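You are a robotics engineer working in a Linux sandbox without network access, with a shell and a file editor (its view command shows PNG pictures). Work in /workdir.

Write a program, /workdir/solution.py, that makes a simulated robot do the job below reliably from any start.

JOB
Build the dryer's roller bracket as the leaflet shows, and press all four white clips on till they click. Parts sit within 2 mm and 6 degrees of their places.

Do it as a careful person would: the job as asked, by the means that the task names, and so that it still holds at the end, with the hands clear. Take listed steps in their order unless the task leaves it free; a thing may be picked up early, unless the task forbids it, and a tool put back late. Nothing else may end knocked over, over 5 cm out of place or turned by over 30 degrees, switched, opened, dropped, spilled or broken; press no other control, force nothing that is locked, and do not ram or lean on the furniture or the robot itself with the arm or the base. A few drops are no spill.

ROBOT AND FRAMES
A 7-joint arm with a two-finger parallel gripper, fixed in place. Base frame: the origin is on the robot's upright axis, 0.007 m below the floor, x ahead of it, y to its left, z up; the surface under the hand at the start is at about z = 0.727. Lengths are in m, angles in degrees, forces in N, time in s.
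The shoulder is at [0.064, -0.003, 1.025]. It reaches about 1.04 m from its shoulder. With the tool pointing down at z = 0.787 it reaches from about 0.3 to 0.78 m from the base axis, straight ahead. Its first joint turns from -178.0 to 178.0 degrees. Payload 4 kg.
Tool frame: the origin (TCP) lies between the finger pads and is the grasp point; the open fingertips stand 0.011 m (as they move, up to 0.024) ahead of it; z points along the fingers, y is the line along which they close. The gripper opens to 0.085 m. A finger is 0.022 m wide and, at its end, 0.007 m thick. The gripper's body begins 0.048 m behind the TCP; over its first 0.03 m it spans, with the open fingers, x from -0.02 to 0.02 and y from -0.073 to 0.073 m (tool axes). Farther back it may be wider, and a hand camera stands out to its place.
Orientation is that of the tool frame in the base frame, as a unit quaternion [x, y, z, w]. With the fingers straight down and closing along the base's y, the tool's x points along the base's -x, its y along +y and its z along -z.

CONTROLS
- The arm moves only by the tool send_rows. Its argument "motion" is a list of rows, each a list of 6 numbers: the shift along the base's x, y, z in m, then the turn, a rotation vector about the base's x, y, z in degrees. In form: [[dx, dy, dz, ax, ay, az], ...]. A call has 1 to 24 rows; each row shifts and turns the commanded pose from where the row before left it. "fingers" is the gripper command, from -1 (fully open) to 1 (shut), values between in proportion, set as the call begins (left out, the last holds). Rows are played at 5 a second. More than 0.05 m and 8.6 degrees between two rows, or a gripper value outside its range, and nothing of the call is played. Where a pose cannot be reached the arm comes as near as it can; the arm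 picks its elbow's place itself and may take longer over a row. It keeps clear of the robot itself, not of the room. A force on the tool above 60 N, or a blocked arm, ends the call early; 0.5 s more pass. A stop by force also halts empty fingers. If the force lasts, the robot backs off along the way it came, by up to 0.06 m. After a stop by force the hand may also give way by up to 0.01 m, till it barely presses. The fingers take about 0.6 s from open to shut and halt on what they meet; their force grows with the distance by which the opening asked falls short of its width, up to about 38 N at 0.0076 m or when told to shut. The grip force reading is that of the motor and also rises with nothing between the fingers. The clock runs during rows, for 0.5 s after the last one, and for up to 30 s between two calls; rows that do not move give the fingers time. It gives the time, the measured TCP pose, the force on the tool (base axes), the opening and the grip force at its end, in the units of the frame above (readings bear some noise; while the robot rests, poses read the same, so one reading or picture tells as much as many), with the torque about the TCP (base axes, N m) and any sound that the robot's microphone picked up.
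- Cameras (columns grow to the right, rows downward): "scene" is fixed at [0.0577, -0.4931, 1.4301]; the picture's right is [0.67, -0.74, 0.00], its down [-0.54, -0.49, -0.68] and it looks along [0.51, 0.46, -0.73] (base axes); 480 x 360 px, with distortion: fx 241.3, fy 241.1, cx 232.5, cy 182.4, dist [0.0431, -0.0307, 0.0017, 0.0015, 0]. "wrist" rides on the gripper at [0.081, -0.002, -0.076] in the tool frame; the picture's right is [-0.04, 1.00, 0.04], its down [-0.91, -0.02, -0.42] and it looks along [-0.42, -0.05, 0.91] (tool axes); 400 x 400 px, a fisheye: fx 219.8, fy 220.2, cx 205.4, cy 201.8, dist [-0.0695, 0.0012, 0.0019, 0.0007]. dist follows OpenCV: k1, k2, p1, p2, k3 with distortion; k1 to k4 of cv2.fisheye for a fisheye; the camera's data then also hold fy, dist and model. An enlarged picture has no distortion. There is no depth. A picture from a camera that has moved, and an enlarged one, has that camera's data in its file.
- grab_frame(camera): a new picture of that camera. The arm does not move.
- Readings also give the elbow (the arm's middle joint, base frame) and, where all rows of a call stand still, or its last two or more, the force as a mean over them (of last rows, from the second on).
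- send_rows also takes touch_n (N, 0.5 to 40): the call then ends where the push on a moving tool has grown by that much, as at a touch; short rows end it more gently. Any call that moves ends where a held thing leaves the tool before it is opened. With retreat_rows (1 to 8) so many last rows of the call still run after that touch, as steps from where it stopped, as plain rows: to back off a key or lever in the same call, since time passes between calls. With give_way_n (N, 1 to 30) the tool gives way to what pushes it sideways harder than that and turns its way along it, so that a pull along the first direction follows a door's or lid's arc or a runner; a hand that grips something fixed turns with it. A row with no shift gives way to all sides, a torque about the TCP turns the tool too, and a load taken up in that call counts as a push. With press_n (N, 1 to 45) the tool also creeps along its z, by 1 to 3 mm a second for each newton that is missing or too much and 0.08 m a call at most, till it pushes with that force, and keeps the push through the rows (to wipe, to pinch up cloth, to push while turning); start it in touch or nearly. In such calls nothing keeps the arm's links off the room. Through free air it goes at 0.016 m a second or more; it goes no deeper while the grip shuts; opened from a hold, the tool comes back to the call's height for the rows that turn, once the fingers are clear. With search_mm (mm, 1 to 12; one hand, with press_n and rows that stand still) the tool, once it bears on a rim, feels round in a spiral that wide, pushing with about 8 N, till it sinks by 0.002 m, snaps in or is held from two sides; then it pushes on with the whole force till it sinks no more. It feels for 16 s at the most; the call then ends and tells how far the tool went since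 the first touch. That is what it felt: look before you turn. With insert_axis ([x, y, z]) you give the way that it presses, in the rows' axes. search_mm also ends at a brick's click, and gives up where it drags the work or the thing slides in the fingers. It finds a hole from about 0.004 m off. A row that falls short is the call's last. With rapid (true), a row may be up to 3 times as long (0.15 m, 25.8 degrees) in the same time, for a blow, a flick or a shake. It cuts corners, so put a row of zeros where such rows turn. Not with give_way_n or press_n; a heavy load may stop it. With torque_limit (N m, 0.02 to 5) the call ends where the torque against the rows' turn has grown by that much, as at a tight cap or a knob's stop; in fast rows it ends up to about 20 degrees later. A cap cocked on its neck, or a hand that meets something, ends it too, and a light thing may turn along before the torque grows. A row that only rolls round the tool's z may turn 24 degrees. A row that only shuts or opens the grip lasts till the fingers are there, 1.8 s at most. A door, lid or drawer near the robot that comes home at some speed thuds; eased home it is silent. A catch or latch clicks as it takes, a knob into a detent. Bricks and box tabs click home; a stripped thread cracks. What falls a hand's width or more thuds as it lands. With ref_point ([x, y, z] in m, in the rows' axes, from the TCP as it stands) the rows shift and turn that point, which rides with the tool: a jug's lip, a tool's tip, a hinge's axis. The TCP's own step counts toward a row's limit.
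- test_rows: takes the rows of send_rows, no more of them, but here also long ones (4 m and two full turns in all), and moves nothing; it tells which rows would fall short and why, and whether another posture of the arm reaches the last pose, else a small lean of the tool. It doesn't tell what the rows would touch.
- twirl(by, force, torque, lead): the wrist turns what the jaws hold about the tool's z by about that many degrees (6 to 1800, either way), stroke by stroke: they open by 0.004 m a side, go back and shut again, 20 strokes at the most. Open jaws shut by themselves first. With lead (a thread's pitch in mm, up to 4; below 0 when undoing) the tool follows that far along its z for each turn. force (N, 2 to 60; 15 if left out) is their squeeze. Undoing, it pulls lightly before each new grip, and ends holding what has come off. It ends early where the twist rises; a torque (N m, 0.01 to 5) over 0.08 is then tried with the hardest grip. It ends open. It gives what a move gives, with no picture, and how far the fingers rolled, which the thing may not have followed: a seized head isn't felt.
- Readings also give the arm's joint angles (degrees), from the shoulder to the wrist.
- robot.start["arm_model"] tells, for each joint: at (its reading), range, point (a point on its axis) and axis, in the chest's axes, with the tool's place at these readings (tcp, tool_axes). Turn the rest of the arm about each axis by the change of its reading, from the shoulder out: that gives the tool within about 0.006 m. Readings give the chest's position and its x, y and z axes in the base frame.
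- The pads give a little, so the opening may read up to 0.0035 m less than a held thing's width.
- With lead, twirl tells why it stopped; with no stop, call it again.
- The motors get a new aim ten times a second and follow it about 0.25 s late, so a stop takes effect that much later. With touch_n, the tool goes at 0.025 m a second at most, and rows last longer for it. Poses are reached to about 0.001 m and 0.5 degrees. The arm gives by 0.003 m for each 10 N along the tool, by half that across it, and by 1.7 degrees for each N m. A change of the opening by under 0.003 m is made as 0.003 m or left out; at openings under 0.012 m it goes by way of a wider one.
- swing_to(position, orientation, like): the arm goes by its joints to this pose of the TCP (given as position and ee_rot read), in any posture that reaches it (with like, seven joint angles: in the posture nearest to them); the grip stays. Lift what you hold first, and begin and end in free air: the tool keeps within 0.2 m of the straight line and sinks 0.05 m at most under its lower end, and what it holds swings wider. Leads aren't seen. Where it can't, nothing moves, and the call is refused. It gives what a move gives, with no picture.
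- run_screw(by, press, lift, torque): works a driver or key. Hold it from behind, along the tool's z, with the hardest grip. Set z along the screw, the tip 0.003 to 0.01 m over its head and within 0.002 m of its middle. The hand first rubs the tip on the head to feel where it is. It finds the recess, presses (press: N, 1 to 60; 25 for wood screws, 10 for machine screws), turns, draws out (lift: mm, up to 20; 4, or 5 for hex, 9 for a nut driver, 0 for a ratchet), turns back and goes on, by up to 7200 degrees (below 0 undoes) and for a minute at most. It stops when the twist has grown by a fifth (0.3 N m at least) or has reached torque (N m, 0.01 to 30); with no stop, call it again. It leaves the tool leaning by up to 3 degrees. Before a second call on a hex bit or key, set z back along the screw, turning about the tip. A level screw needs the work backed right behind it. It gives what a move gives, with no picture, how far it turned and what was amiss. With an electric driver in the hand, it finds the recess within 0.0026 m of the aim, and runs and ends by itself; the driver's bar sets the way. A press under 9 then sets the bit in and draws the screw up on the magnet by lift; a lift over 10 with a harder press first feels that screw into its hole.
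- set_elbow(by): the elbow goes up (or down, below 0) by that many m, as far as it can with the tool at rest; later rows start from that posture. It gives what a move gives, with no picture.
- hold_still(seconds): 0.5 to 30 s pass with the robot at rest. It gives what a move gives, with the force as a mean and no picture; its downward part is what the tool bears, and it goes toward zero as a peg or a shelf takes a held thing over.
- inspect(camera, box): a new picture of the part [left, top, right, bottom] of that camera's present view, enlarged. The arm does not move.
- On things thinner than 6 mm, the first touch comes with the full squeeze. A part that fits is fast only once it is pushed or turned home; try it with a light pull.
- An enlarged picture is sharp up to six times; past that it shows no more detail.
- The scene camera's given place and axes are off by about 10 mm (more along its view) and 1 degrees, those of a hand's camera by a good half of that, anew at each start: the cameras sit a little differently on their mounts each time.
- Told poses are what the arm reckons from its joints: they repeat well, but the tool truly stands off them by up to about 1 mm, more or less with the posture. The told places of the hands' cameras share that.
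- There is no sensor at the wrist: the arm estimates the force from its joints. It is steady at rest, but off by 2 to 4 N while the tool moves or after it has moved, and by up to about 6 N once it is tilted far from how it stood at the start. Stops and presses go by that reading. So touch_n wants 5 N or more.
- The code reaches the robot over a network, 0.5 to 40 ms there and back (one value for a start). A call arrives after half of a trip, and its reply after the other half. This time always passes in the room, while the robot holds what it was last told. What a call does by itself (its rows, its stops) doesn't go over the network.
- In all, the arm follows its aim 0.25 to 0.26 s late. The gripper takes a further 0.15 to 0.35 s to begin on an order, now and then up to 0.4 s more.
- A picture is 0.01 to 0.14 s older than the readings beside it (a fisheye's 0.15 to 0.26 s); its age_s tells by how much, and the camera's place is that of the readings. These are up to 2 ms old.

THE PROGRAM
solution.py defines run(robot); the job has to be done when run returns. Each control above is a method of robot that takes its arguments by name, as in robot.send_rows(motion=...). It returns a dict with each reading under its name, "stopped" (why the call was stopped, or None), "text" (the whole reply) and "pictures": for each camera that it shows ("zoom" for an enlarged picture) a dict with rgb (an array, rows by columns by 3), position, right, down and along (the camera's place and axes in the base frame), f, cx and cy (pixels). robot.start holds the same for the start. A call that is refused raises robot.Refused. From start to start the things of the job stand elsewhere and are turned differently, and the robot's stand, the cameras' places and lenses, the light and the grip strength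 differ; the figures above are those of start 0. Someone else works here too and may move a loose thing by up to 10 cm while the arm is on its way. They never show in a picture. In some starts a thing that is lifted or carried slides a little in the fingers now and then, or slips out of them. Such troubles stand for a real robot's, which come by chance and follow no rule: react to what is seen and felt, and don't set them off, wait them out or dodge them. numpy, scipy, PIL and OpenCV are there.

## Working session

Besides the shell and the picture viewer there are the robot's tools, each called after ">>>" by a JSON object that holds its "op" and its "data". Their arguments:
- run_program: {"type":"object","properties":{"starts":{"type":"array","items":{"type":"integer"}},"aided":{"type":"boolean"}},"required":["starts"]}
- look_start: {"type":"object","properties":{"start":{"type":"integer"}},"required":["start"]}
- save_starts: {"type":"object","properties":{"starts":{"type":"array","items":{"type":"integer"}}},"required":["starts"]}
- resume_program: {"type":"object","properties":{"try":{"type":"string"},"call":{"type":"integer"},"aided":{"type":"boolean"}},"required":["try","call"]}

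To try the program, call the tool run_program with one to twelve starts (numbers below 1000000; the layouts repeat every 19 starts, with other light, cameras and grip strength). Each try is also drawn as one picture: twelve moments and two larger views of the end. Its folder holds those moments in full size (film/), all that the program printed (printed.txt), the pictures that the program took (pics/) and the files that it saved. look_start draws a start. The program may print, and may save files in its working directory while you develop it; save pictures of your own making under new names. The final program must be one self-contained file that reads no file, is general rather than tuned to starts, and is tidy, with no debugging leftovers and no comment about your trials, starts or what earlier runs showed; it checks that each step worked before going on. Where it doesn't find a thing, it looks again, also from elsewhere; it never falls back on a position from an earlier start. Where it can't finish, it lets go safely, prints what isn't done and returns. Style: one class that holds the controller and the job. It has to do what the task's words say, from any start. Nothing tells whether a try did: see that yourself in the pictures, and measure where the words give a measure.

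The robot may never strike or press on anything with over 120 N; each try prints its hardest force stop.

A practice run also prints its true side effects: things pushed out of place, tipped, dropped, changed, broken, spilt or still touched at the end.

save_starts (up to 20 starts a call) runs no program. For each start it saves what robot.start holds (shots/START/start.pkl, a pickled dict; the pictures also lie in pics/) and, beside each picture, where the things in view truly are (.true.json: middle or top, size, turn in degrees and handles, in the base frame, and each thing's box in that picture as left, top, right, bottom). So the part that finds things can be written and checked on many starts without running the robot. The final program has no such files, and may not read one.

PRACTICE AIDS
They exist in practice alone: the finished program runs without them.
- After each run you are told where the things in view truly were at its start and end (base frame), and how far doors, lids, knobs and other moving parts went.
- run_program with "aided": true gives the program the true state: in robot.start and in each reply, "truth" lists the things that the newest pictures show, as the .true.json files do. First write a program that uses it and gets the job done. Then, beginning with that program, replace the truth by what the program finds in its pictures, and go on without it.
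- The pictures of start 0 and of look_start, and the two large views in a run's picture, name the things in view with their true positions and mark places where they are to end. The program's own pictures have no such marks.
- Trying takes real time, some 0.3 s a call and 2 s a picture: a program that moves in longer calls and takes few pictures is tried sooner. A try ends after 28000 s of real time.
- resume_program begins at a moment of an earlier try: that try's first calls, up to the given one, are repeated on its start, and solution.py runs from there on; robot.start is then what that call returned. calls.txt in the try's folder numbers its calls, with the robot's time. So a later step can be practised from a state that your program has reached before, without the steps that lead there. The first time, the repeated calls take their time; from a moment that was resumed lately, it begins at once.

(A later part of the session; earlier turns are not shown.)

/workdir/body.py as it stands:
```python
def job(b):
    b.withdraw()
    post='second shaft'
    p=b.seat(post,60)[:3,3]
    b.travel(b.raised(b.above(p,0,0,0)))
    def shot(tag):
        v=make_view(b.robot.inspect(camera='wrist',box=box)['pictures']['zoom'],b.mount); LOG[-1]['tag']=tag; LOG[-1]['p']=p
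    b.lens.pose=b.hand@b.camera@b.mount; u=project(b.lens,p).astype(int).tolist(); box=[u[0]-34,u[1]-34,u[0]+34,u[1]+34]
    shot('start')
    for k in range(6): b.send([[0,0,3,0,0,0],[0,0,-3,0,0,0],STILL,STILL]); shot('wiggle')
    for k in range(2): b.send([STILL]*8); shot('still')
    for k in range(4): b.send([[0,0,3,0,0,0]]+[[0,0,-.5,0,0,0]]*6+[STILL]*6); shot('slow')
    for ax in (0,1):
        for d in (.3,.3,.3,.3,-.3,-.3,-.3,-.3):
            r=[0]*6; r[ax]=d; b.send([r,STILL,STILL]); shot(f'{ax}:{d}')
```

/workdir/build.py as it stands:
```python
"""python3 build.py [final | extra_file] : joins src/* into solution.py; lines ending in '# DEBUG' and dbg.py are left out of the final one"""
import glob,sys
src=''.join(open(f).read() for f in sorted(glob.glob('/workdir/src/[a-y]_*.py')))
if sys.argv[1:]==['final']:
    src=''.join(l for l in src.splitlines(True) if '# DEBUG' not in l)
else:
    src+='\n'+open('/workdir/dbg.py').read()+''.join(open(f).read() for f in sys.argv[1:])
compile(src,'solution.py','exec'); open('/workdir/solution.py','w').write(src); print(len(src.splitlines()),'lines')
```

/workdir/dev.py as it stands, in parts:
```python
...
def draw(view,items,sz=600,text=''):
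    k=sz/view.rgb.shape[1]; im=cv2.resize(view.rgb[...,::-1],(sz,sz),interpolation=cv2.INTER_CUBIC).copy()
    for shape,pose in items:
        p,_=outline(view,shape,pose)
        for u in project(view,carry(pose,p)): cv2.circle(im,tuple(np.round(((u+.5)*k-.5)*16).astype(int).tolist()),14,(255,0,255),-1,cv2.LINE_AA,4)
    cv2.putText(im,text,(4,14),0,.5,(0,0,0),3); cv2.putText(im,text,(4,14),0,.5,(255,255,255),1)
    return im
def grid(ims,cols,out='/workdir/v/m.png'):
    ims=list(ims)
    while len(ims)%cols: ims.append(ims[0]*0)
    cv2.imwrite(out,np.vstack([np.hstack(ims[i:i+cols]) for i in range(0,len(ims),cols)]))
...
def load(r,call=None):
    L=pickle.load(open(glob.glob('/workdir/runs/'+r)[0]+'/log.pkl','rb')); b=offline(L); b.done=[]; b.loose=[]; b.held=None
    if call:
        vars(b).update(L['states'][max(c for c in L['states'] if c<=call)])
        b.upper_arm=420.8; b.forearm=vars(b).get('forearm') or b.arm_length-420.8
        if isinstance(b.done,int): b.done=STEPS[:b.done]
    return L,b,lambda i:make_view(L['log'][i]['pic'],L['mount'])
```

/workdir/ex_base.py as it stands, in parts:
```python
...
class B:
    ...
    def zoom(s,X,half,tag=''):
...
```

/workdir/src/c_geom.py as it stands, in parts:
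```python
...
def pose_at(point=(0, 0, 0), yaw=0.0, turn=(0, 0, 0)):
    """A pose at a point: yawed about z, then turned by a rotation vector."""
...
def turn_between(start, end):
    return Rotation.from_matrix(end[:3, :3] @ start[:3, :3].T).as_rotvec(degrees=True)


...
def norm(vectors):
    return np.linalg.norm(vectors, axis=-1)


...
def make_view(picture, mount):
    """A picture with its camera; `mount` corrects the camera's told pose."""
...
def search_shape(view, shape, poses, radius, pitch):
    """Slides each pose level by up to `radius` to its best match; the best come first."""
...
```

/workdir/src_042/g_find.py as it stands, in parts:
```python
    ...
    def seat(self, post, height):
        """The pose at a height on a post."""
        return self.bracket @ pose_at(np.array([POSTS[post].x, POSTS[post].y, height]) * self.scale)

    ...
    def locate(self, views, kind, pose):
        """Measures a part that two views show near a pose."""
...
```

```bash
cd /workdir; cp solution.py final_043.txt; ls runs/043_start410 runs/043_start410/pics | head -20 | tr '\n' ' '; ls runs/043_start410/pics | wc -l; ls runs/043_start411/pics | wc -l; sed -n 425,470p runs/043_start410/calls.txt | cut -c1-150
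```

```text
runs/043_start410: calls.txt film film.png pics printed.txt solution.py  runs/043_start410/pics: 000_scene.json 000_scene.png 000_wrist.json 000_wrist.png 005_wrist.json 005_wrist.png 008_wrist.json 008_wrist.png 011_zoom.json 011_zoom.png 013_zoom.json 296
1090
425 706.1 s inspect
426 707.2 s send_rows
427 708.3 s send_rows
428 709.6 s send_rows
429 714.9 s send_rows
430 716.0 s send_rows
431 717.5 s send_rows
432 718.6 s send_rows
433 720.5 s send_rows
434 720.5 s inspect
435 722.8 s send_rows
436 722.9 s inspect
437 725.9 s send_rows
438 727.0 s send_rows
439 728.1 s send_rows
440 729.2 s send_rows
441 730.3 s send_rows
442 731.4 s send_rows
443 732.5 s send_rows
444 733.6 s send_rows
445 734.8 s send_rows
446 735.9 s send_rows
447 737.0 s send_rows
448 738.7 s send_rows
449 740.0 s send_rows
450 740.9 s send_rows
451 742.8 s send_rows
452 742.8 s inspect
453 745.1 s send_rows
454 745.1 s inspect
455 748.2 s send_rows
456 748.2 s inspect
457 751.0 s send_rows
458 751.0 s inspect
459 752.6 s send_rows
460 754.0 s send_rows
461 755.7 s send_rows
462 756.9 s send_rows
463 758.4 s send_rows
464 762.3 s send_rows
465 762.3 s inspect
466 764.6 s send_rows
467 764.6 s inspect
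468 767.0 s send_rows
469 767.0 s inspect
470 768.1 s send_rows
```

```bash
cd /workdir && cat > sh3.py <<'E'
"""sh3.py cols size RUN calls|a-b[/step] : raw pictures of a run -> v/m.png"""
import sys,glob,cv2,numpy as np,os
cols,size,run=int(sys.argv[1]),int(sys.argv[2]),sys.argv[3]
fs={int(os.path.basename(f).split('_')[0]):f for f in glob.glob(f'runs/{run}/pics/*.png')}
sel=[]
for a in sys.argv[4].split(','):
    if '-' in a:
        r,_,st=a.partition('/'); lo,hi=map(int,r.split('-')); sel+=[c for c in sorted(fs) if lo<=c<=hi][::int(st or 1)]
    else: sel.append(int(a))
ims=[]
for c in sel:
    im=cv2.resize(cv2.imread(fs[c]),(size,size),interpolation=cv2.INTER_AREA); cv2.putText(im,str(c),(3,14),0,.5,(0,0,0),3); cv2.putText(im,str(c),(3,14),0,.5,(255,255,255),1); ims.append(im)
while len(ims)%cols: ims.append(ims[0]*0)
cv2.imwrite('v/m.png',np.vstack([np.hstack(ims[k:k+cols]) for k in range(0,len(ims),cols)]))
E
python3 sh3.py 5 300 043_start410 425,434,436,452,454; cp v/m.png v/m1.png; python3 - <<'E'
import itertools
L=[l.split() for l in open('/workdir/runs/043_start411/calls.txt')]
L=[l for l in L if l[0].isdigit()]
out=[]
for k,g in itertools.groupby(L,key=lambda l:l[3]):
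    g=list(g)
    if k=='inspect' and len(g)>1: out.append(f"{g[0][0]}:{len(g)}")
print(*out)
E
```

```text
141:2 428:2 452:15 619:11 637:16 674:11 692:17 733:17 751:19 793:16 810:18 829:14 866:10 883:17 927:15 943:19 963:16 980:18 999:7 1019:16 1053:2 1137:2 1155:17 1192:2Traceback (most recent call last):
  File "/workdir/sh3.py", line 12, in <module>
    im=cv2.resize(cv2.imread(fs[c]),(size,size),interpolation=cv2.INTER_AREA); cv2.putText(im,str(c),(3,14),0,.5,(0,0,0),3); cv2.putText(im,str(c),(3,14),0,.5,(255,255,255),1); ims.append(im)
                             ~~^^^
KeyError: 434
```

View /workdir/v/m1.png

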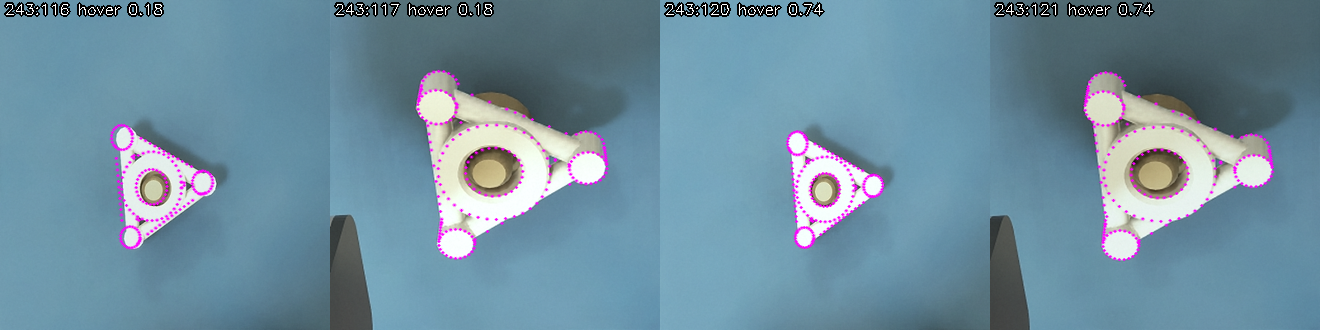

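```bash
cd /workdir && python3 - <<'E'
s=open('sh3.py').read()
s=s.replace("fs={int(os.path.basename(f).split('_')[0]):f for f in glob.glob(f'runs/{run}/pics/*.png')}",
"""fl=sorted((f for f in glob.glob(f'runs/{run}/pics/*.png') if not os.path.basename(f).startswith('000')),key=lambda f:int(os.path.basename(f).split('_')[0]))
cs=[int(l.split()[0]) for l in open(f'runs/{run}/calls.txt') if l.split()[0].isdigit() and l.split()[3] in('inspect','grab_frame')]
assert len(fl)==len(cs),(len(fl),len(cs)); fs=dict(zip(cs,fl))""")
open('sh3.py','w').write(s)
E
python3 sh3.py 5 320 043_start410 425,434,436,452,454 && cp v/m.png v/m1.png; python3 sh3.py 8 200 043_start411 395-430,443-453
```

```text
(no output)
```

View /workdir/v/m1.png

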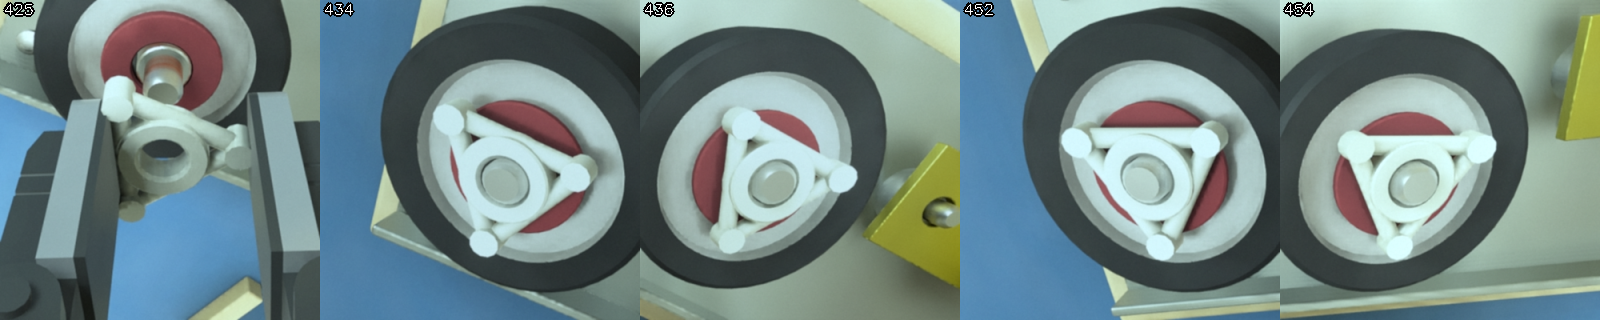

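View /workdir/v/m.png

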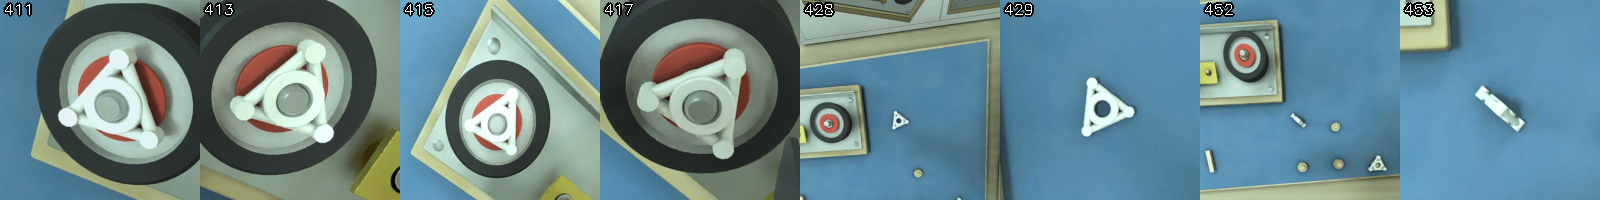

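```bash
cd /workdir && python3 sh3.py 10 160 043_start411 325-395,468-618 && python3 build.py
```

```text
1807 lines
```

View /workdir/v/m.png

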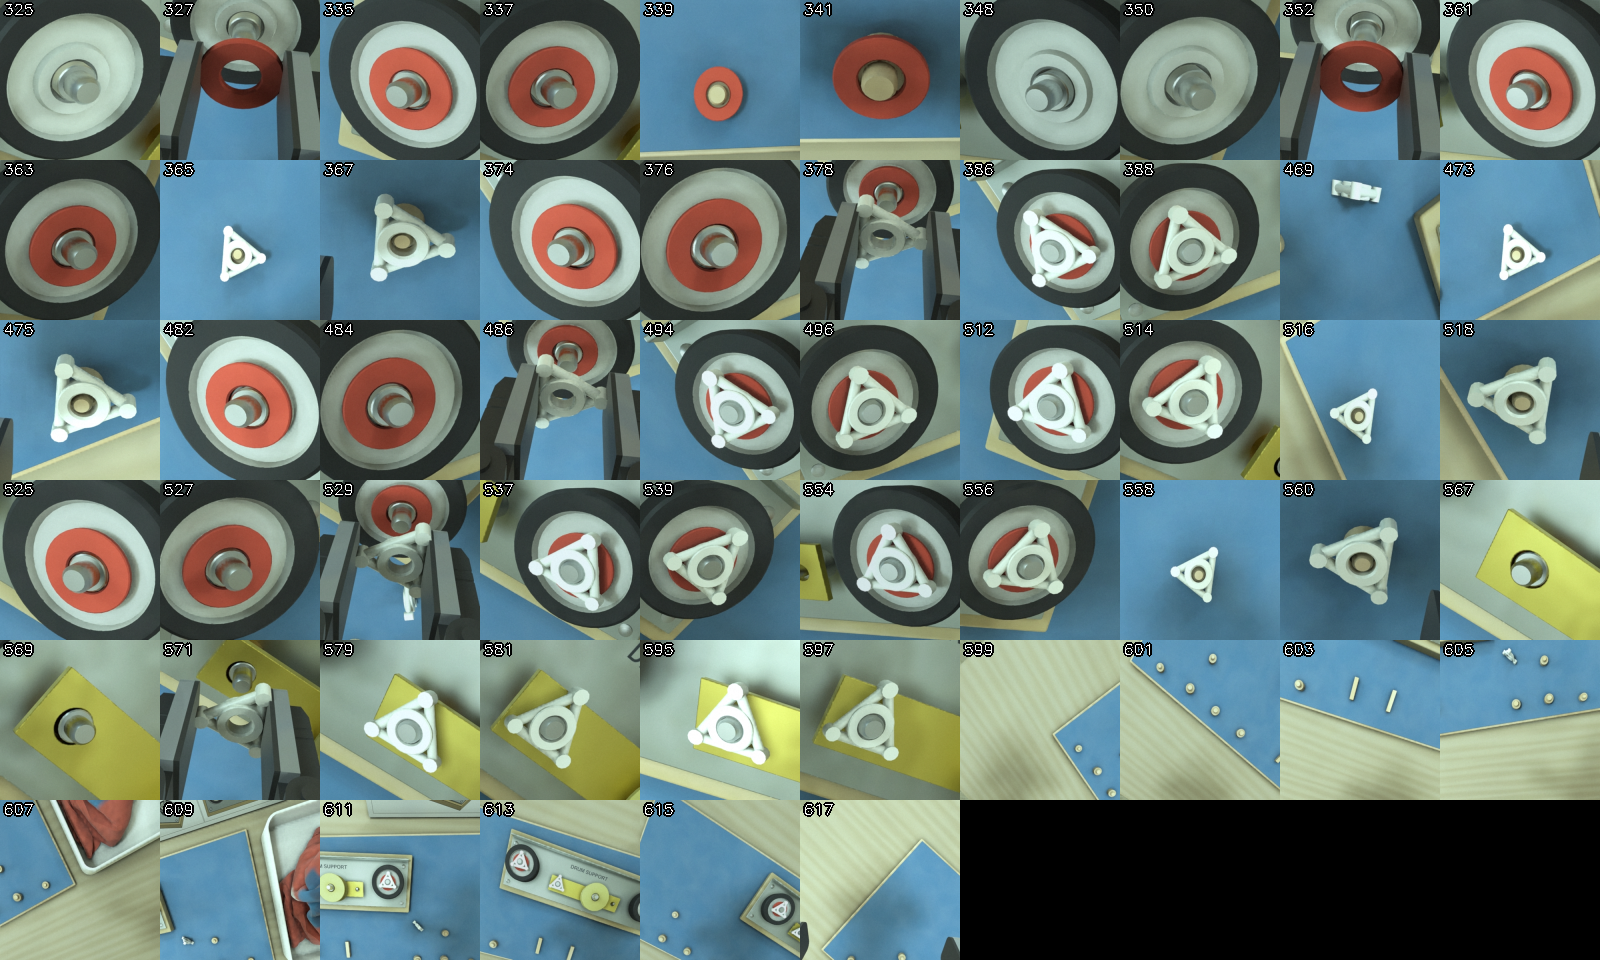

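```bash
cd /workdir && cat > t13.py <<'E'
import re,glob,sys
import numpy as np
for r in sorted(sum((glob.glob('runs/'+g) for g in sys.argv[1:]),[])):
    out=[];pr=[];before=None
    for l in open(r+'/log.txt'):
        m=re.match(r'\[(\d+) \d+s p(-?\d+)\] (.*)',l)
        if not m: continue
        t=m[3]; w=t.split(); n=[float(x) for x in re.findall(r'-?\d+\.?\d*',t)]
        if w[0]=='press': pr.append(n[:6]+['snap' in t or 'click' in t])
        elif w[0]=='turned':
            if pr:
                a=np.array(pr); out.append(f"{before:.1f}>{n[2]:.1f} n{len(a)} F{a[:,5].max():.0f} s{np.hypot(a[:,0],a[:,1]).max():.1f}{'' if a[:,6].any() else '!'}"); pr=[]
            before=n[2]
    print(r[5:].replace('_start',':'),' | '.join(out))
E
python3 t13.py '036_*' '042_*'
```

```text
036:301 1.1>1.0 n6 F18 s1.0 | -0.1>-0.0 n9 F33 s0.8 | 0.4>0.5 n10 F34 s0.8 | -0.1>0.0 n8 F27 s1.5
036:302 0.0>-0.1 n9 F29 s1.1 | 0.3>0.1 n9 F29 s0.4 | 0.1>0.2 n6 F20 s1.0 | 1.4>1.4 n10 F32 s0.6
036:303 -0.0>0.1 n10 F30 s0.6 | -0.0>0.1 n9 F30 s0.8 | 0.0>-0.1 n8 F23 s0.6 | 0.2>0.3 n6 F18 s0.4
036:304 -0.2>-0.0 n9 F30 s0.4 | 0.1>0.3 n6 F22 s0.4 | -0.2>-0.2 n8 F28 s1.0 | 0.3>0.1 n8 F29 s1.1
036:305 0.1>0.1 n6 F21 s0.5 | -0.0>0.1 n10 F33 s0.9 | -0.9>-1.1 n8 F28 s0.7 | -0.3>-0.4 n6 F20 s1.2
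036:306 2.1>1.7 n7 F24 s0.4 | 1.3>1.4 n7 F31 s1.0 | 0.6>0.5 n7 F26 s0.7 | 0.1>0.2 n7 F28 s1.0
036:307 -0.1>-0.2 n7 F18 s0.6 | -0.1>-0.4 n9 F32 s0.5 | -0.3>-0.4 n7 F23 s0.5 | -0.7>-0.7 n7 F23 s0.8
036:308 -0.3>-0.3 n8 F29 s1.4 | -0.8>-0.8 n7 F26 s0.7 | 0.1>0.1 n9 F32 s0.7 | -0.2>-0.1 n6 F21 s0.6
042:208 0.4>0.4 n7 F21 s0.6 | -0.0>-0.1 n9 F30 s0.6 | 0.2>0.3 n8 F26 s0.6 | 0.6>0.6 n6 F18 s0.6
042:216 -0.0>0.1 n8 F22 s1.0 | 0.3>0.3 n8 F22 s0.6 | 0.0>-0.0 n8 F24 s1.0 | -0.2>0.2 n8 F24 s0.8
042:225 -0.0>-0.1 n9 F27 s1.1 | 0.9>0.9 n6 F22 s1.0 | -0.3>-0.3 n10 F32 s1.0 | 0.5>0.5 n6 F21 s0.6
042:23 0.9>0.8 n7 F23 s0.1 | 0.0>0.0 n7 F24 s0.6 | -0.1>-0.2 n7 F25 s0.8 | -0.0>-0.1 n8 F27 s0.7
042:243 -0.2>-0.3 n8 F32 s0.6 | -0.0>-0.0 n5 F17 s0.5 | -1.3>-1.2 n6 F24 s0.5 | -0.2>-0.1 n7 F25 s1.0
042:256 0.3>0.2 n9 F32 s0.7 | -0.4>-0.1 n9 F29 s0.9 | -0.5>-1.3 n12 F45 s0.7! | -1.3>-0.6 n12 F44 s0.9! | -0.3>-0.1 n6 F20 s0.9 | -0.3>-0.2 n7 F23 s0.7
042:258 0.4>0.4 n9 F29 s0.7 | 0.1>0.0 n9 F31 s0.6 | 0.4>0.6 n11 F35 s0.5 | 0.0>0.2 n9 F29 s1.3
042:5000 -0.4>-0.2 n12 F34 s0.8 | -0.2>-0.1 n6 F22 s0.9 | -0.2>-0.2 n11 F35 s0.5 | -0.5>-0.9 n9 F30 s0.5
```

>>> {"op": "run_program", "data": {"starts": [410,411]}}

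```text
start 410: the program ran to its end; ended at 862 s after 536 calls; force stops 0; side effects: none; picture: runs/044_start410/film.png
truly, at the start (base frame, m): dryer roller bracket middle [0.699, 0.091, 0.767], turned 111.0 degrees; bronze bushing middle [0.571, 0.341, 0.739], turned -140.0 degrees; red fiber washer middle [0.517, 0.32, 0.744], turned 98.0 degrees; black drum roller middle [0.519, 0.531, 0.738], turned 66.0 degrees; red fiber washer middle [0.511, 0.383, 0.744], turned 110.0 degrees; bronze bushing middle [0.409, 0.125, 0.728], turned -56.0 degrees; red fiber washer middle [0.563, -0.086, 0.744], turned 96.0 degrees; black drum roller middle [0.506, -0.199, 0.732], turned -113.0 degrees; red fiber washer middle [0.57, -0.148, 0.744], turned 95.0 degrees; bronze bushing middle [0.555, 0.282, 0.739], turned -122.0 degrees; idler arm middle [0.564, 0.121, 0.759], turned -84.0 degrees; red fiber washer middle [0.526, 0.251, 0.744], turned -74.0 degrees; yellow idler pulley middle [0.469, 0.041, 0.731], turned 88.0 degrees; white retaining clip middle [0.577, 0.385, 0.744], turned -92.0 degrees; white retaining clip middle [0.636, -0.138, 0.744], turned -83.0 degrees; white retaining clip middle [0.501, 0.445, 0.744], turned -73.0 degrees
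truly, at the end (base frame, m): dryer roller bracket middle [0.7, 0.091, 0.767], turned 111.0 degrees; black drum roller middle [0.656, 0.201, 0.778], turned 13.0 degrees; red fiber washer middle [0.657, 0.201, 0.79], turned 86.0 degrees; red fiber washer middle [0.742, -0.02, 0.79], turned 102.0 degrees; black drum roller middle [0.742, -0.019, 0.778], turned -107.0 degrees; idler arm middle [0.709, 0.098, 0.783], turned 112.0 degrees; yellow idler pulley middle [0.703, 0.114, 0.781], turned 95.0 degrees; white retaining clip middle [0.705, 0.111, 0.795], turned -129.0 degrees; white retaining clip middle [0.745, -0.021, 0.795], turned -129.0 degrees; white retaining clip middle [0.731, 0.046, 0.773], turned -129.0 degrees; white retaining clip middle [0.657, 0.205, 0.795], turned -8.0 degrees; dryer parts board middle [0.651, 0.129, 0.735], turned -84.0 degrees; white guest towel middle [1.071, 0.239, 0.853], its own corners [[1.033, 0.277, 0.717], [1.106, 0.097, 0.807], [1.096, 0.159, 0.749], [1.06, 0.374, 0.768]], 15% lying open
built 860

start 411: the program ran to its end; ended at 871 s after 536 calls; force stops 0; side effects: none; picture: runs/044_start411/film.png
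truly, at the start (base frame, m): dryer roller bracket middle [0.741, -0.016, 0.771], turned -99.0 degrees; bronze bushing middle [0.651, 0.237, 0.743], turned -131.0 degrees; red fiber washer middle [0.599, 0.23, 0.748], turned -98.0 degrees; black drum roller middle [0.592, 0.421, 0.746], turned 2.0 degrees; red fiber washer middle [0.604, 0.291, 0.748], turned 85.0 degrees; bronze bushing middle [0.654, 0.015, 0.743], turned 72.0 degrees; red fiber washer middle [0.552, -0.175, 0.748], turned -92.0 degrees; black drum roller middle [0.596, -0.314, 0.747], turned 28.0 degrees; red fiber washer middle [0.544, -0.236, 0.748], turned -102.0 degrees; bronze bushing middle [0.543, 0.176, 0.731], turned 17.0 degrees; idler arm middle [0.581, 0.026, 0.762], turned 91.0 degrees; red fiber washer middle [0.592, 0.162, 0.748], turned 91.0 degrees; yellow idler pulley middle [0.517, 0.039, 0.735], turned 154.0 degrees; white retaining clip middle [0.671, 0.28, 0.747], turned -122.0 degrees; white retaining clip middle [0.61, -0.242, 0.747], turned -95.0 degrees; white retaining clip middle [0.609, 0.359, 0.747], turned -67.0 degrees
truly, at the end (base frame, m): dryer roller bracket middle [0.742, -0.016, 0.771], turned -99.0 degrees; red fiber washer middle [0.761, 0.1, 0.794], turned -124.0 degrees; black drum roller middle [0.723, -0.133, 0.782], turned -84.0 degrees; red fiber washer middle [0.723, -0.133, 0.794], turned -86.0 degrees; black drum roller middle [0.761, 0.101, 0.782], turned 63.0 degrees; idler arm middle [0.73, -0.018, 0.786], turned -100.0 degrees; yellow idler pulley middle [0.727, -0.034, 0.785], turned 144.0 degrees; white retaining clip middle [0.73, -0.034, 0.798], turned -99.0 degrees; white retaining clip middle [0.765, 0.1, 0.799], turned -99.0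 degrees; white retaining clip middle [0.726, -0.134, 0.799], turned -99.0 degrees; white retaining clip middle [0.742, 0.035, 0.776], turned -99.0 degrees; dryer parts board middle [0.686, 0.014, 0.739], turned -97.0 degrees; leaflet middle [0.916, -0.33, 0.858], turned -97.0 degrees; white guest towel middle [1.121, 0.054, 0.87], its own corners [[1.124, 0.169, 0.756], [1.095, -0.047, 0.75], [1.118, -0.061, 0.784], [1.147, 0.154, 0.779]], 11% lying open
built 869
```

```bash
cd /workdir && cat dev.py res.py; python3 t13.py '044_*'; head -c 500 runs/043_start410/pics/011_zoom.json; echo; sed -n 379,412p runs/043_start411/calls.txt | awk '{printf "%s:%s:%s ",$1,$2,substr($4,1,1)}'; echo; grep -E "press" runs/044_start411/log.txt | head -11 | cut -c1-130
```

```text
import pickle,glob,sys,os,time,json
import numpy as np,cv2
np.set_printoptions(precision=2,suppress=True,linewidth=200)
exec(compile(''.join(open(f).read() for f in sorted(glob.glob('/workdir/src/[a-y]_*.py'))),'/workdir/solution.py','exec'))
def draw(view,items,sz=600,text=''):
    k=sz/view.rgb.shape[1]; im=cv2.resize(view.rgb[...,::-1],(sz,sz),interpolation=cv2.INTER_CUBIC).copy()
    for shape,pose in items:
        p,_=outline(view,shape,pose)
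        for u in project(view,carry(pose,p)): cv2.circle(im,tuple(np.round(((u+.5)*k-.5)*16).astype(int).tolist()),14,(255,0,255),-1,cv2.LINE_AA,4)
    cv2.putText(im,text,(4,14),0,.5,(0,0,0),3); cv2.putText(im,text,(4,14),0,.5,(255,255,255),1)
    return im
def grid(ims,cols,out='/workdir/v/m.png'):
    ims=list(ims)
    while len(ims)%cols: ims.append(ims[0]*0)
    cv2.imwrite(out,np.vstack([np.hstack(ims[i:i+cols]) for i in range(0,len(ims),cols)]))
def offline(L):
    b=BracketBuilder.__new__(BracketBuilder); b.scale=L['scale']; b.kit=make_kit(b.scale); b.mat=L['mat']; b.mount=L['mount']; b.bracket=L.get('bracket'); b.trace=lambda *a:print(*a); b.mark=lambda *a:None
    return b
def load(r,call=None):
    L=pickle.load(open(glob.glob('/workdir/runs/'+r)[0]+'/log.pkl','rb')); b=offline(L); b.done=[]; b.loose=[]; b.held=None
    if call:
        vars(b).update(L['states'][max(c for c in L['states'] if c<=call)])
        b.upper_arm=420.8; b.forearm=vars(b).get('forearm') or b.arm_length-420.8
        if isinstance(b.done,int): b.done=STEPS[:b.done]
    return L,b,lambda i:make_view(L['log'][i]['pic'],L['mount'])
"""res.py RUN CALL [body.py]: builds a solution that resumes with the state of the last checkpoint at or before CALL"""
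import sys,pickle,glob,base64,zlib,os
S=pickle.load(open(glob.glob('runs/'+sys.argv[1])[0]+'/log.pkl','rb'))['states']
k=max(c for c in S if c<=int(sys.argv[2])); print('checkpoints',list(S),'using',k)
body=open(sys.argv[3]).read() if len(sys.argv)>3 else 'def job(b):\n    b.assemble()\n'
open('x_res.py','w').write(f'''
import base64, zlib
STATE = {base64.b64encode(zlib.compress(pickle.dumps(S[k])))!r}
{body}
def _build(b):
    vars(b).update(pickle.loads(zlib.decompress(base64.b64decode(STATE)))); b.kit = make_kit(b.scale); b.done = STEPS[:b.done]; b.upper_arm = 420.8; b.forearm = vars(b).get('forearm') or b.arm_length - 420.8; job(b)
def _init(b, robot): b.robot = robot; b.clicks = 0; b.held = None; b.misses = []; b.note(robot.start)
BracketBuilder.build = _build; BracketBuilder.__init__ = _init
''')
os.system('python3 build.py x_res.py')
044:410 -0.1>-0.1 n7 F23 s1.1 | 0.6>0.7 n9 F32 s0.5 | -0.1>-0.1 n8 F26 s0.9 | 0.1>0.0 n9 F32 s1.0
044:411 0.2>0.4 n7 F22 s0.3 | 0.1>0.3 n8 F28 s0.9 | -0.1>0.2 n7 F23 s0.8 | -0.0>-0.0 n7 F23 s2.1
{"position": [0.5978, -0.1605, 0.9715], "right": [-0.3467, -0.9378, -0.0175], "down": [-0.8364, 0.3007, 0.4583], "along": [-0.4245, 0.1735, -0.8886], "f": 918.0, "cx": 174.0, "cy": 548.6, "age_s": 0.201}
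379:645.5:s 380:646.7:s 381:652.0:s 382:653.1:s 383:654.5:s 384:655.6:s 385:657.6:s 386:657.7:i 387:659.9:s 388:659.9:i 389:663.5:s 390:664.6:s 391:665.8:s 392:666.9:s 393:668.0:s 394:669.2:s 395:670.8:s 396:672.0:s 397:673.1:s 398:674.2:s 399:675.4:s 400:676.5:s 401:677.6:s 402:678.7:s 403:679.9:s 404:681.0:s 405:682.6:s 406:683.6:s 407:684.9:s 408:685.8:s 409:687.8:s 410:689.5:s 411:689.5:i 412:691.9:s 
[393 665s p115] press [ 0.01  0.17 -2.18] [2.5, -0.6, 3.1] None
[394 666s p115] press [ 0.11  0.17 -2.38] [1.7, -0.7, 5.8] None
[395 668s p115] press [ 0.21  0.17 -2.58] [-0.1, -0.9, 9.5] None
[396 669s p115] press [ 0.01  0.27 -2.78] [-1.7, -1.2, 13.2] None
[397 670s p115] press [ 0.11  0.27 -2.88] [-3.5, -1.3, 16.7] None
[398 671s p115] press [ 0.01  0.17 -2.88] [-2.8, -1.0, 19.8] None
[399 672s p115] press [ 0.01 -0.13 -3.88] [-2.8, -0.1, 22.3] snap
[434 726s p124] press [ 0.09 -0.37 -1.9 ] [2.6, -2.1, 4.4] None
[435 727s p124] press [ 0.39 -0.37 -2.  ] [1.6, -1.8, 8.5] None
[436 728s p124] press [ 0.59 -0.47 -2.3 ] [0.4, -1.6, 10.9] None
[437 729s p124] press [ 0.59 -0.57 -2.3 ] [-0.3, -0.8, 14.7] None
```

```bash
cd /workdir && cat >> dev.py <<'E'
def raw(run,mount):
    fl=sorted((f for f in glob.glob(f'/workdir/runs/{run}/pics/*.png') if not os.path.basename(f).startswith('000')),key=lambda f:int(os.path.basename(f).split('_')[0]))
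    cs=[int(l.split()[0]) for l in open(f'/workdir/runs/{run}/calls.txt') if l.split()[0].isdigit() and l.split()[3] in('inspect','grab_frame')]
    fs=dict(zip(cs,fl))
    return lambda c: make_view(dict(json.load(open(fs[c][:-4]+'.json')),rgb=cv2.imread(fs[c])[...,::-1].copy()),mount), cs
E
cat > t14.py <<'E'
from dev import *
ims=[]
for s,post,pairs in ((410,'second shaft',[(434,436),(452,454)]),(411,'first shaft',[(386,388),(411,413),(494,496),(512,514)]),(411,'second shaft',[(537,539),(554,556)])):
    L,b,_=load(f'044_start{s}',460); V,cs=raw(f'043_start{s}',L['mount']); seat=b.seat(post,60.7)
    for pr in pairs:
        views=[V(c) for c in pr]
        for v in views: v.screens.append((b.kit[post],b.bracket))
        turns=[seat@pose_at(yaw=y) for y in range(-60,60,6)]
        fit=b.locate(views,'clip',search_shape(views[0],b.kit['clip'],turns,3,0.3)[0].pose)
        print(s,pr,round(fit.score,2),(fit.pose-seat)[:3,3],turn_between(seat,fit.pose))
        ims.append(draw(views[0],[(b.kit['clip'],fit.pose)],400,str(pr)))
grid(ims[:4],4)
E
python3 t14.py
```

```text
410 (434, 436) 0.77 [-0.15  0.47  1.86] [0.   0.   0.12]
410 (452, 454) 0.75 [0.12 0.11 0.36] [ 0.    0.   -5.89]
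411 (386, 388) 0.77 [-0.1  -0.03  1.63] [ 0.    0.   -0.23]
411 (411, 413) 0.82 [ 1.02 -0.22  1.22] [0.   0.   7.47]
411 (494, 496) 0.71 [ 0.57 -0.12  1.87] [ 0.    0.   -0.12]
411 (512, 514) 0.8 [0.95 0.14 0.22] [0.   0.   3.14]
411 (537, 539) 0.76 [-0.07  0.18  1.69] [ 0.    0.   -2.01]
411 (554, 556) 0.82 [0.29 0.27 0.31] [ 0.    0.   -1.95]
```

View /workdir/v/m.png

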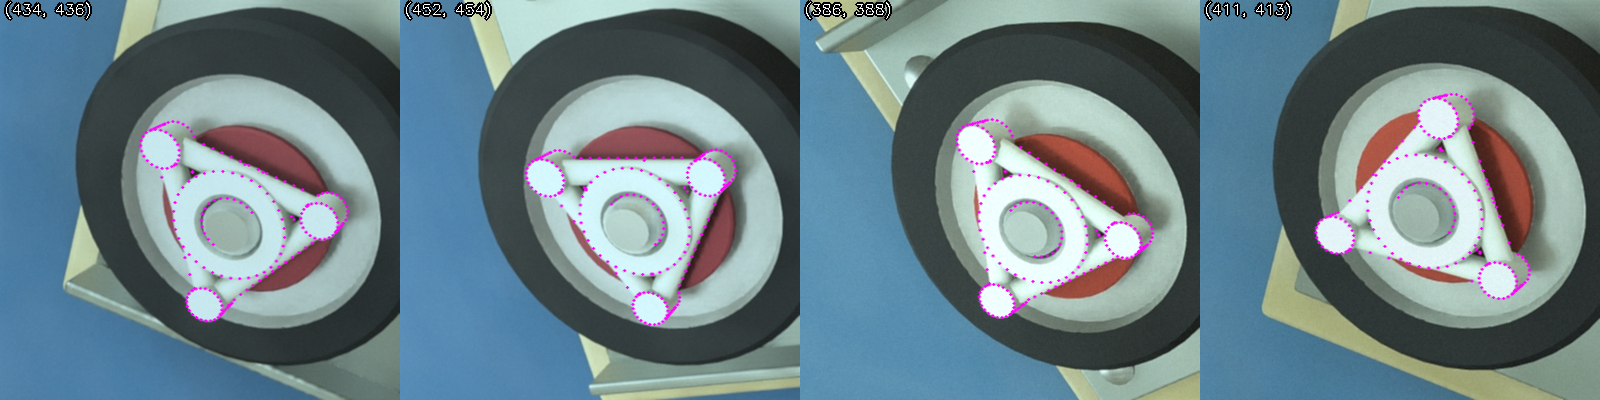

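```bash
cd /workdir && cat > solution.py <<'E'
def run(robot):
    s = robot.start
    print({k: s.get(k) for k in ('position','ee_rot','ft_force','wrist_torque','opening','gripper_force','joint angles','heard','stopped')})
    robot.inspect(camera='wrist', box=[165, 210, 275, 320])
    for _ in range(5):
        s = robot.send_rows(motion=[[0,0,0.006,0,0,0],[0]*6,[0]*6])
        print(*[s.get(k) for k in ('position','ee_rot','ft_force','wrist_torque','opening')])
        robot.inspect(camera='wrist', box=[165, 210, 275, 320])
E
awk '$1>=389 && $1<=402' runs/044_start411/moves.txt | cut -c1-170
```

```text
389 travel<post_views<seated 8 [52.26 77.96 -0.05]  [742.2 162.9 849.8] F [0.8, -1.8, -0.4] op 35.3 0.0 [ 19  68  27  28 -24  87 -48] 
391 travel<press_clip<snap_clip 13 [ 25.29 -61.35  -9.2 ] {'fingers': 0.7411764705882353} [767.7 101.6 840.8] F [3.0, -0.3, 0.7] op 11.2 0.1 [ 14  61  18  45 -17  68   7]
392 settle<press_clip<snap_clip 3 [ -0.03   0.16 -10.16]  [767.4 102.5 830.7] F [2.8, 0.5, 1.2] op 11.2 0.1 [ 14  62  18  45 -18  67   7] 
393 press_clip<snap_clip<finish_ 3 [ 0.  0. -3.]  [767.6 102.3 828.1] F [2.5, -0.6, 3.1] op 11.2 0.1 [ 14  62  18  46 -18  66   8] 
394 press_clip<snap_clip<finish_ 3 [ 0.  0. -3.]  [767.7 102.3 827.9] F [1.7, -0.7, 5.8] op 11.2 0.0 [ 14  62  18  46 -18  66   8] 
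395 press_clip<snap_clip<finish_ 3 [ 0.28 -0.12 -3.  ]  [767.8 102.3 827.7] F [-0.1, -0.9, 9.5] op 11.2 0.1 [ 14  62  18  46 -18  66   7] 
396 press_clip<snap_clip<finish_ 3 [-0.02 -0.15 -3.  ]  [767.6 102.4 827.5] F [-1.7, -1.2, 13.2] op 11.2 0.1 [ 14  62  18  46 -18  66   7] 
397 press_clip<snap_clip<finish_ 3 [-0.28 -0.2  -3.  ]  [767.7 102.4 827.4] F [-3.5, -1.3, 16.7] op 11.2 0.0 [ 14  62  18  46 -17  66   7] 
398 press_clip<snap_clip<finish_ 3 [-0.58 -0.22 -3.  ]  [767.6 102.3 827.4] F [-2.8, -1.0, 19.8] op 11.2 0.8 [ 14  62  18  46 -18  66   8] 
399 press_clip<snap_clip<finish_ 3 [-0.47 -0.17 -3.  ]  [767.6 102.  826.4] F [-2.8, -0.1, 22.3] op 11.2 0.3 [ 14  62  18  46 -18  65   8] ['heard: snap']
400 press_clip<snap_clip<finish_ 5 [ 1.07  0.85 21.  ]  [767.8 102.3 829.6] F [2.9, 0.4, 1.2] op 11.2 0.0 [ 15  62  20  45 -19  67   8] 
401 press_clip<snap_clip<finish_ 2 [0. 0. 0.] {'fingers': 0.5294117647058824} [767.9 102.3 830.8] F [3.3, 0.6, 1.5] op 20.0 0.1 [ 15  62  20  45 -19  67   8] 
402 withdraw<press_clip<snap_cli 3 [ 0.    0.   20.35]  [767.5 102.4 851.1] F [3.1, -0.5, 0.7] op 20.0 0.0 [ 15  61  20  44 -19  69   8] 
```

>>> {"op": "resume_program", "data": {"try": "043_start411", "call": 402}}

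```text
start 411: the program ran to its end; ended at 685 s after 11 calls; force stops 0; side effects: dr clip1 is still touched; picture: runs/045_start411/film.png
truly, at the start (base frame, m): dryer roller bracket middle [0.741, -0.016, 0.771], turned -99.0 degrees; bronze bushing middle [0.651, 0.237, 0.743], turned -131.0 degrees; red fiber washer middle [0.599, 0.23, 0.748], turned -98.0 degrees; black drum roller middle [0.592, 0.421, 0.746], turned 2.0 degrees; red fiber washer middle [0.604, 0.291, 0.748], turned 85.0 degrees; bronze bushing middle [0.654, 0.015, 0.743], turned 72.0 degrees; red fiber washer middle [0.552, -0.175, 0.748], turned -92.0 degrees; black drum roller middle [0.596, -0.314, 0.747], turned 28.0 degrees; red fiber washer middle [0.544, -0.236, 0.748], turned -102.0 degrees; bronze bushing middle [0.543, 0.176, 0.731], turned 17.0 degrees; idler arm middle [0.581, 0.026, 0.762], turned 91.0 degrees; red fiber washer middle [0.592, 0.162, 0.748], turned 91.0 degrees; yellow idler pulley middle [0.517, 0.039, 0.735], turned 154.0 degrees; white retaining clip middle [0.671, 0.28, 0.747], turned -122.0 degrees; white retaining clip middle [0.61, -0.242, 0.747], turned -95.0 degrees; white retaining clip middle [0.609, 0.359, 0.747], turned -67.0 degrees
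truly, at the end (base frame, m): dryer roller bracket middle [0.741, -0.016, 0.771], turned -99.0 degrees; bronze bushing middle [0.738, 0.035, 0.763], turned -140.0 degrees; black drum roller middle [0.722, -0.132, 0.782], turned -84.0 degrees; bronze bushing middle [0.723, -0.133, 0.763], turned 51.0 degrees; red fiber washer middle [0.722, -0.133, 0.794], turned -85.0 degrees; black drum roller middle [0.76, 0.1, 0.782], turned 64.0 degrees; red fiber washer middle [0.761, 0.101, 0.794], turned -67.0 degrees; idler arm middle [0.729, -0.017, 0.786], turned -100.0 degrees; yellow idler pulley middle [0.726, -0.033, 0.785], turned 145.0 degrees; white retaining clip middle [0.671, 0.28, 0.747], turned -122.0 degrees; white retaining clip middle [0.764, 0.1, 0.8], turned -100.0 degrees; white retaining clip middle [0.609, 0.359, 0.747], turned -67.0 degrees; white retaining clip middle [0.534, -0.303, 0.747], turned -100.0 degrees; dryer parts board middle [0.686, 0.014, 0.739], turned -97.0 degrees; white guest towel middle [1.121, 0.054, 0.87], its own corners [[1.124, 0.169, 0.756], [1.095, -0.047, 0.75], [1.118, -0.061, 0.784], [1.147, 0.154, 0.779]], 11% lying open; blue hand towel middle [1.155, 0.325, 0.833], its own corners [[1.176, 0.466, 0.691], [1.12, 0.23, 0.655], [1.166, 0.2, 0.697], [1.179, 0.449, 0.712]], 11% lying open
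{'position': [0.7688, 0.1002, 0.8263], 'ee_rot': [0.994, 0.073, 0.077, -0.009], 'ft_force': [-4.0, -1.8, 35.2], 'wrist_torque': [0.23, 0.95, 0.31], 'opening': 0.0104, 'gripper_force': 10.2, 'joint angles': [15.8, 62.2, 24.0, 46.8, -24.2, 65.7, 11.3], 'heard': None, 'stopped': None}
[0.7689, 0.1002, 0.8263] [0.994, 0.073, 0.077, -0.01] [-1.0, -1.3, 29.5] [0.25, 0.87, 0.3] 0.0104
[0.7689, 0.1003, 0.8263] [0.994, 0.072, 0.076, -0.009] [2.1, -1.0, 22.3] [0.25, 0.72, 0.29] 0.0104
[0.7689, 0.1003, 0.8264] [0.994, 0.072, 0.076, -0.008] [5.3, -0.5, 15.2] [0.22, 0.57, 0.28] 0.0104
[0.7686, 0.1002, 0.8271] [0.995, 0.071, 0.076, -0.008] [7.4, -0.5, 8.8] [0.25, 0.45, 0.08] 0.0104
[0.7659, 0.1001, 0.8277] [0.995, 0.072, 0.07, -0.009] [1.9, -1.2, 1.3] [0.13, 0.11, 0.27] 0.0112
```

```bash
cd /workdir; ls runs/045_start411/pics | grep png | tr '\n' ' '; python3 - <<'E'
import glob,cv2,numpy as np
f=sorted(glob.glob('/workdir/runs/045_start411/pics/*zoom.png'))
cv2.imwrite('/workdir/v/m.png',np.hstack([cv2.resize(cv2.imread(x),(520,520),interpolation=cv2.INTER_CUBIC) for x in (f[-6],f[-2],f[-1])]))
E
```

```text
448_zoom.png 450_zoom.png 452_zoom.png 454_zoom.png 456_zoom.png 458_zoom.png 
```

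View /workdir/v/m.png

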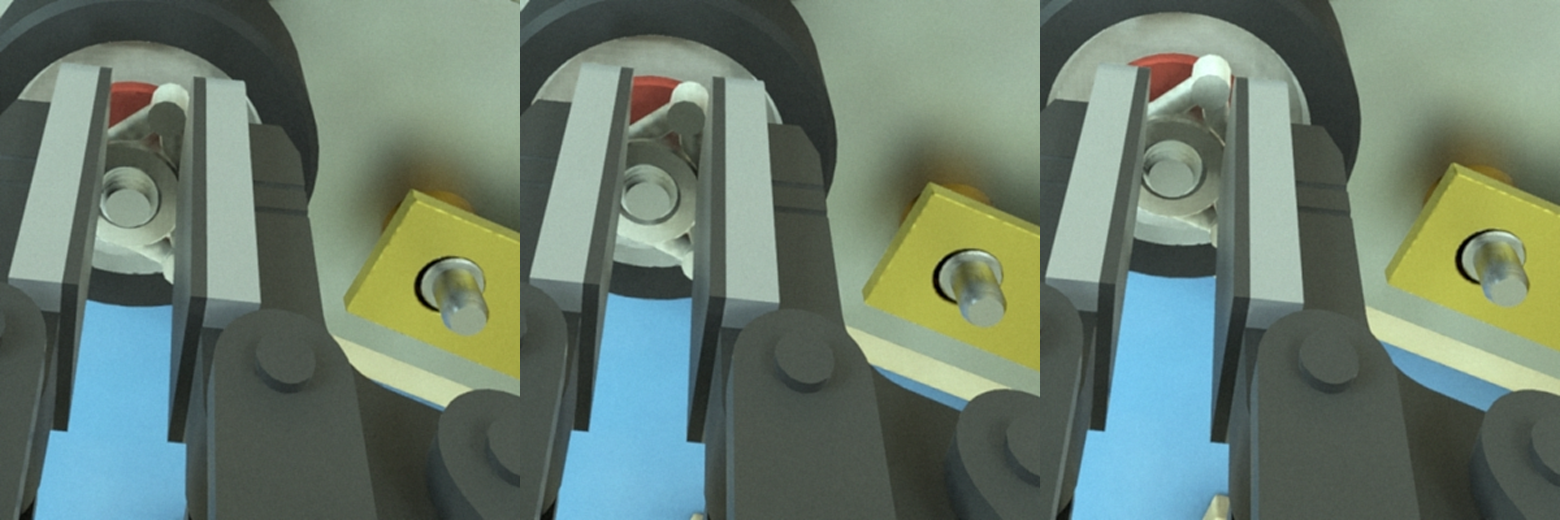

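```bash
cd /workdir && cat > solution.py <<'E'
import numpy as np
from scipy.spatial.transform import Rotation as R
np.set_printoptions(precision=1, suppress=True)
def run(robot):
    s = s0 = robot.start
    R0 = R.from_quat(s0['ee_rot']); tot = np.zeros(3)
    print(s0['position'], R0.as_matrix()[:,2]*100, s0['joint angles'], s0['ft_force'])
    def show(s):
        p = robot.inspect(camera='wrist', box=[165, 210, 275, 320])
        t = [x for x in p.get('truth', []) if 'clip' in x['name'] and x['centre'][2] > .78]
        print(R0.inv().apply((np.array(s['position'])-s0['position'])*1000), (R0.inv()*R.from_quat(s['ee_rot'])).as_rotvec(degrees=True), R0.inv().apply(s['ft_force']), s['opening'], s['gripper_force'], s.get('heard') or '', [x['turn'] if 'turn' in x else x for x in t])
    for _ in range(12):
        f = np.array(s['ft_force']); row = np.r_[f[:2]/6*(f[2]>5), -3]/1000; tot += row
        s = robot.send_rows(motion=[[*row,0,0,0],[0]*6,[0]*6]); show(s)
        if s.get('heard'): break
    n = int(np.linalg.norm(tot)/.006)+1
    s = robot.send_rows(motion=[[*(-tot/n),0,0,0]]*n+[[0]*6]); show(s)
    s = robot.send_rows(motion=[[0]*6]*2, fingers=.53); show(s)
E
```

```text
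(no output)
```

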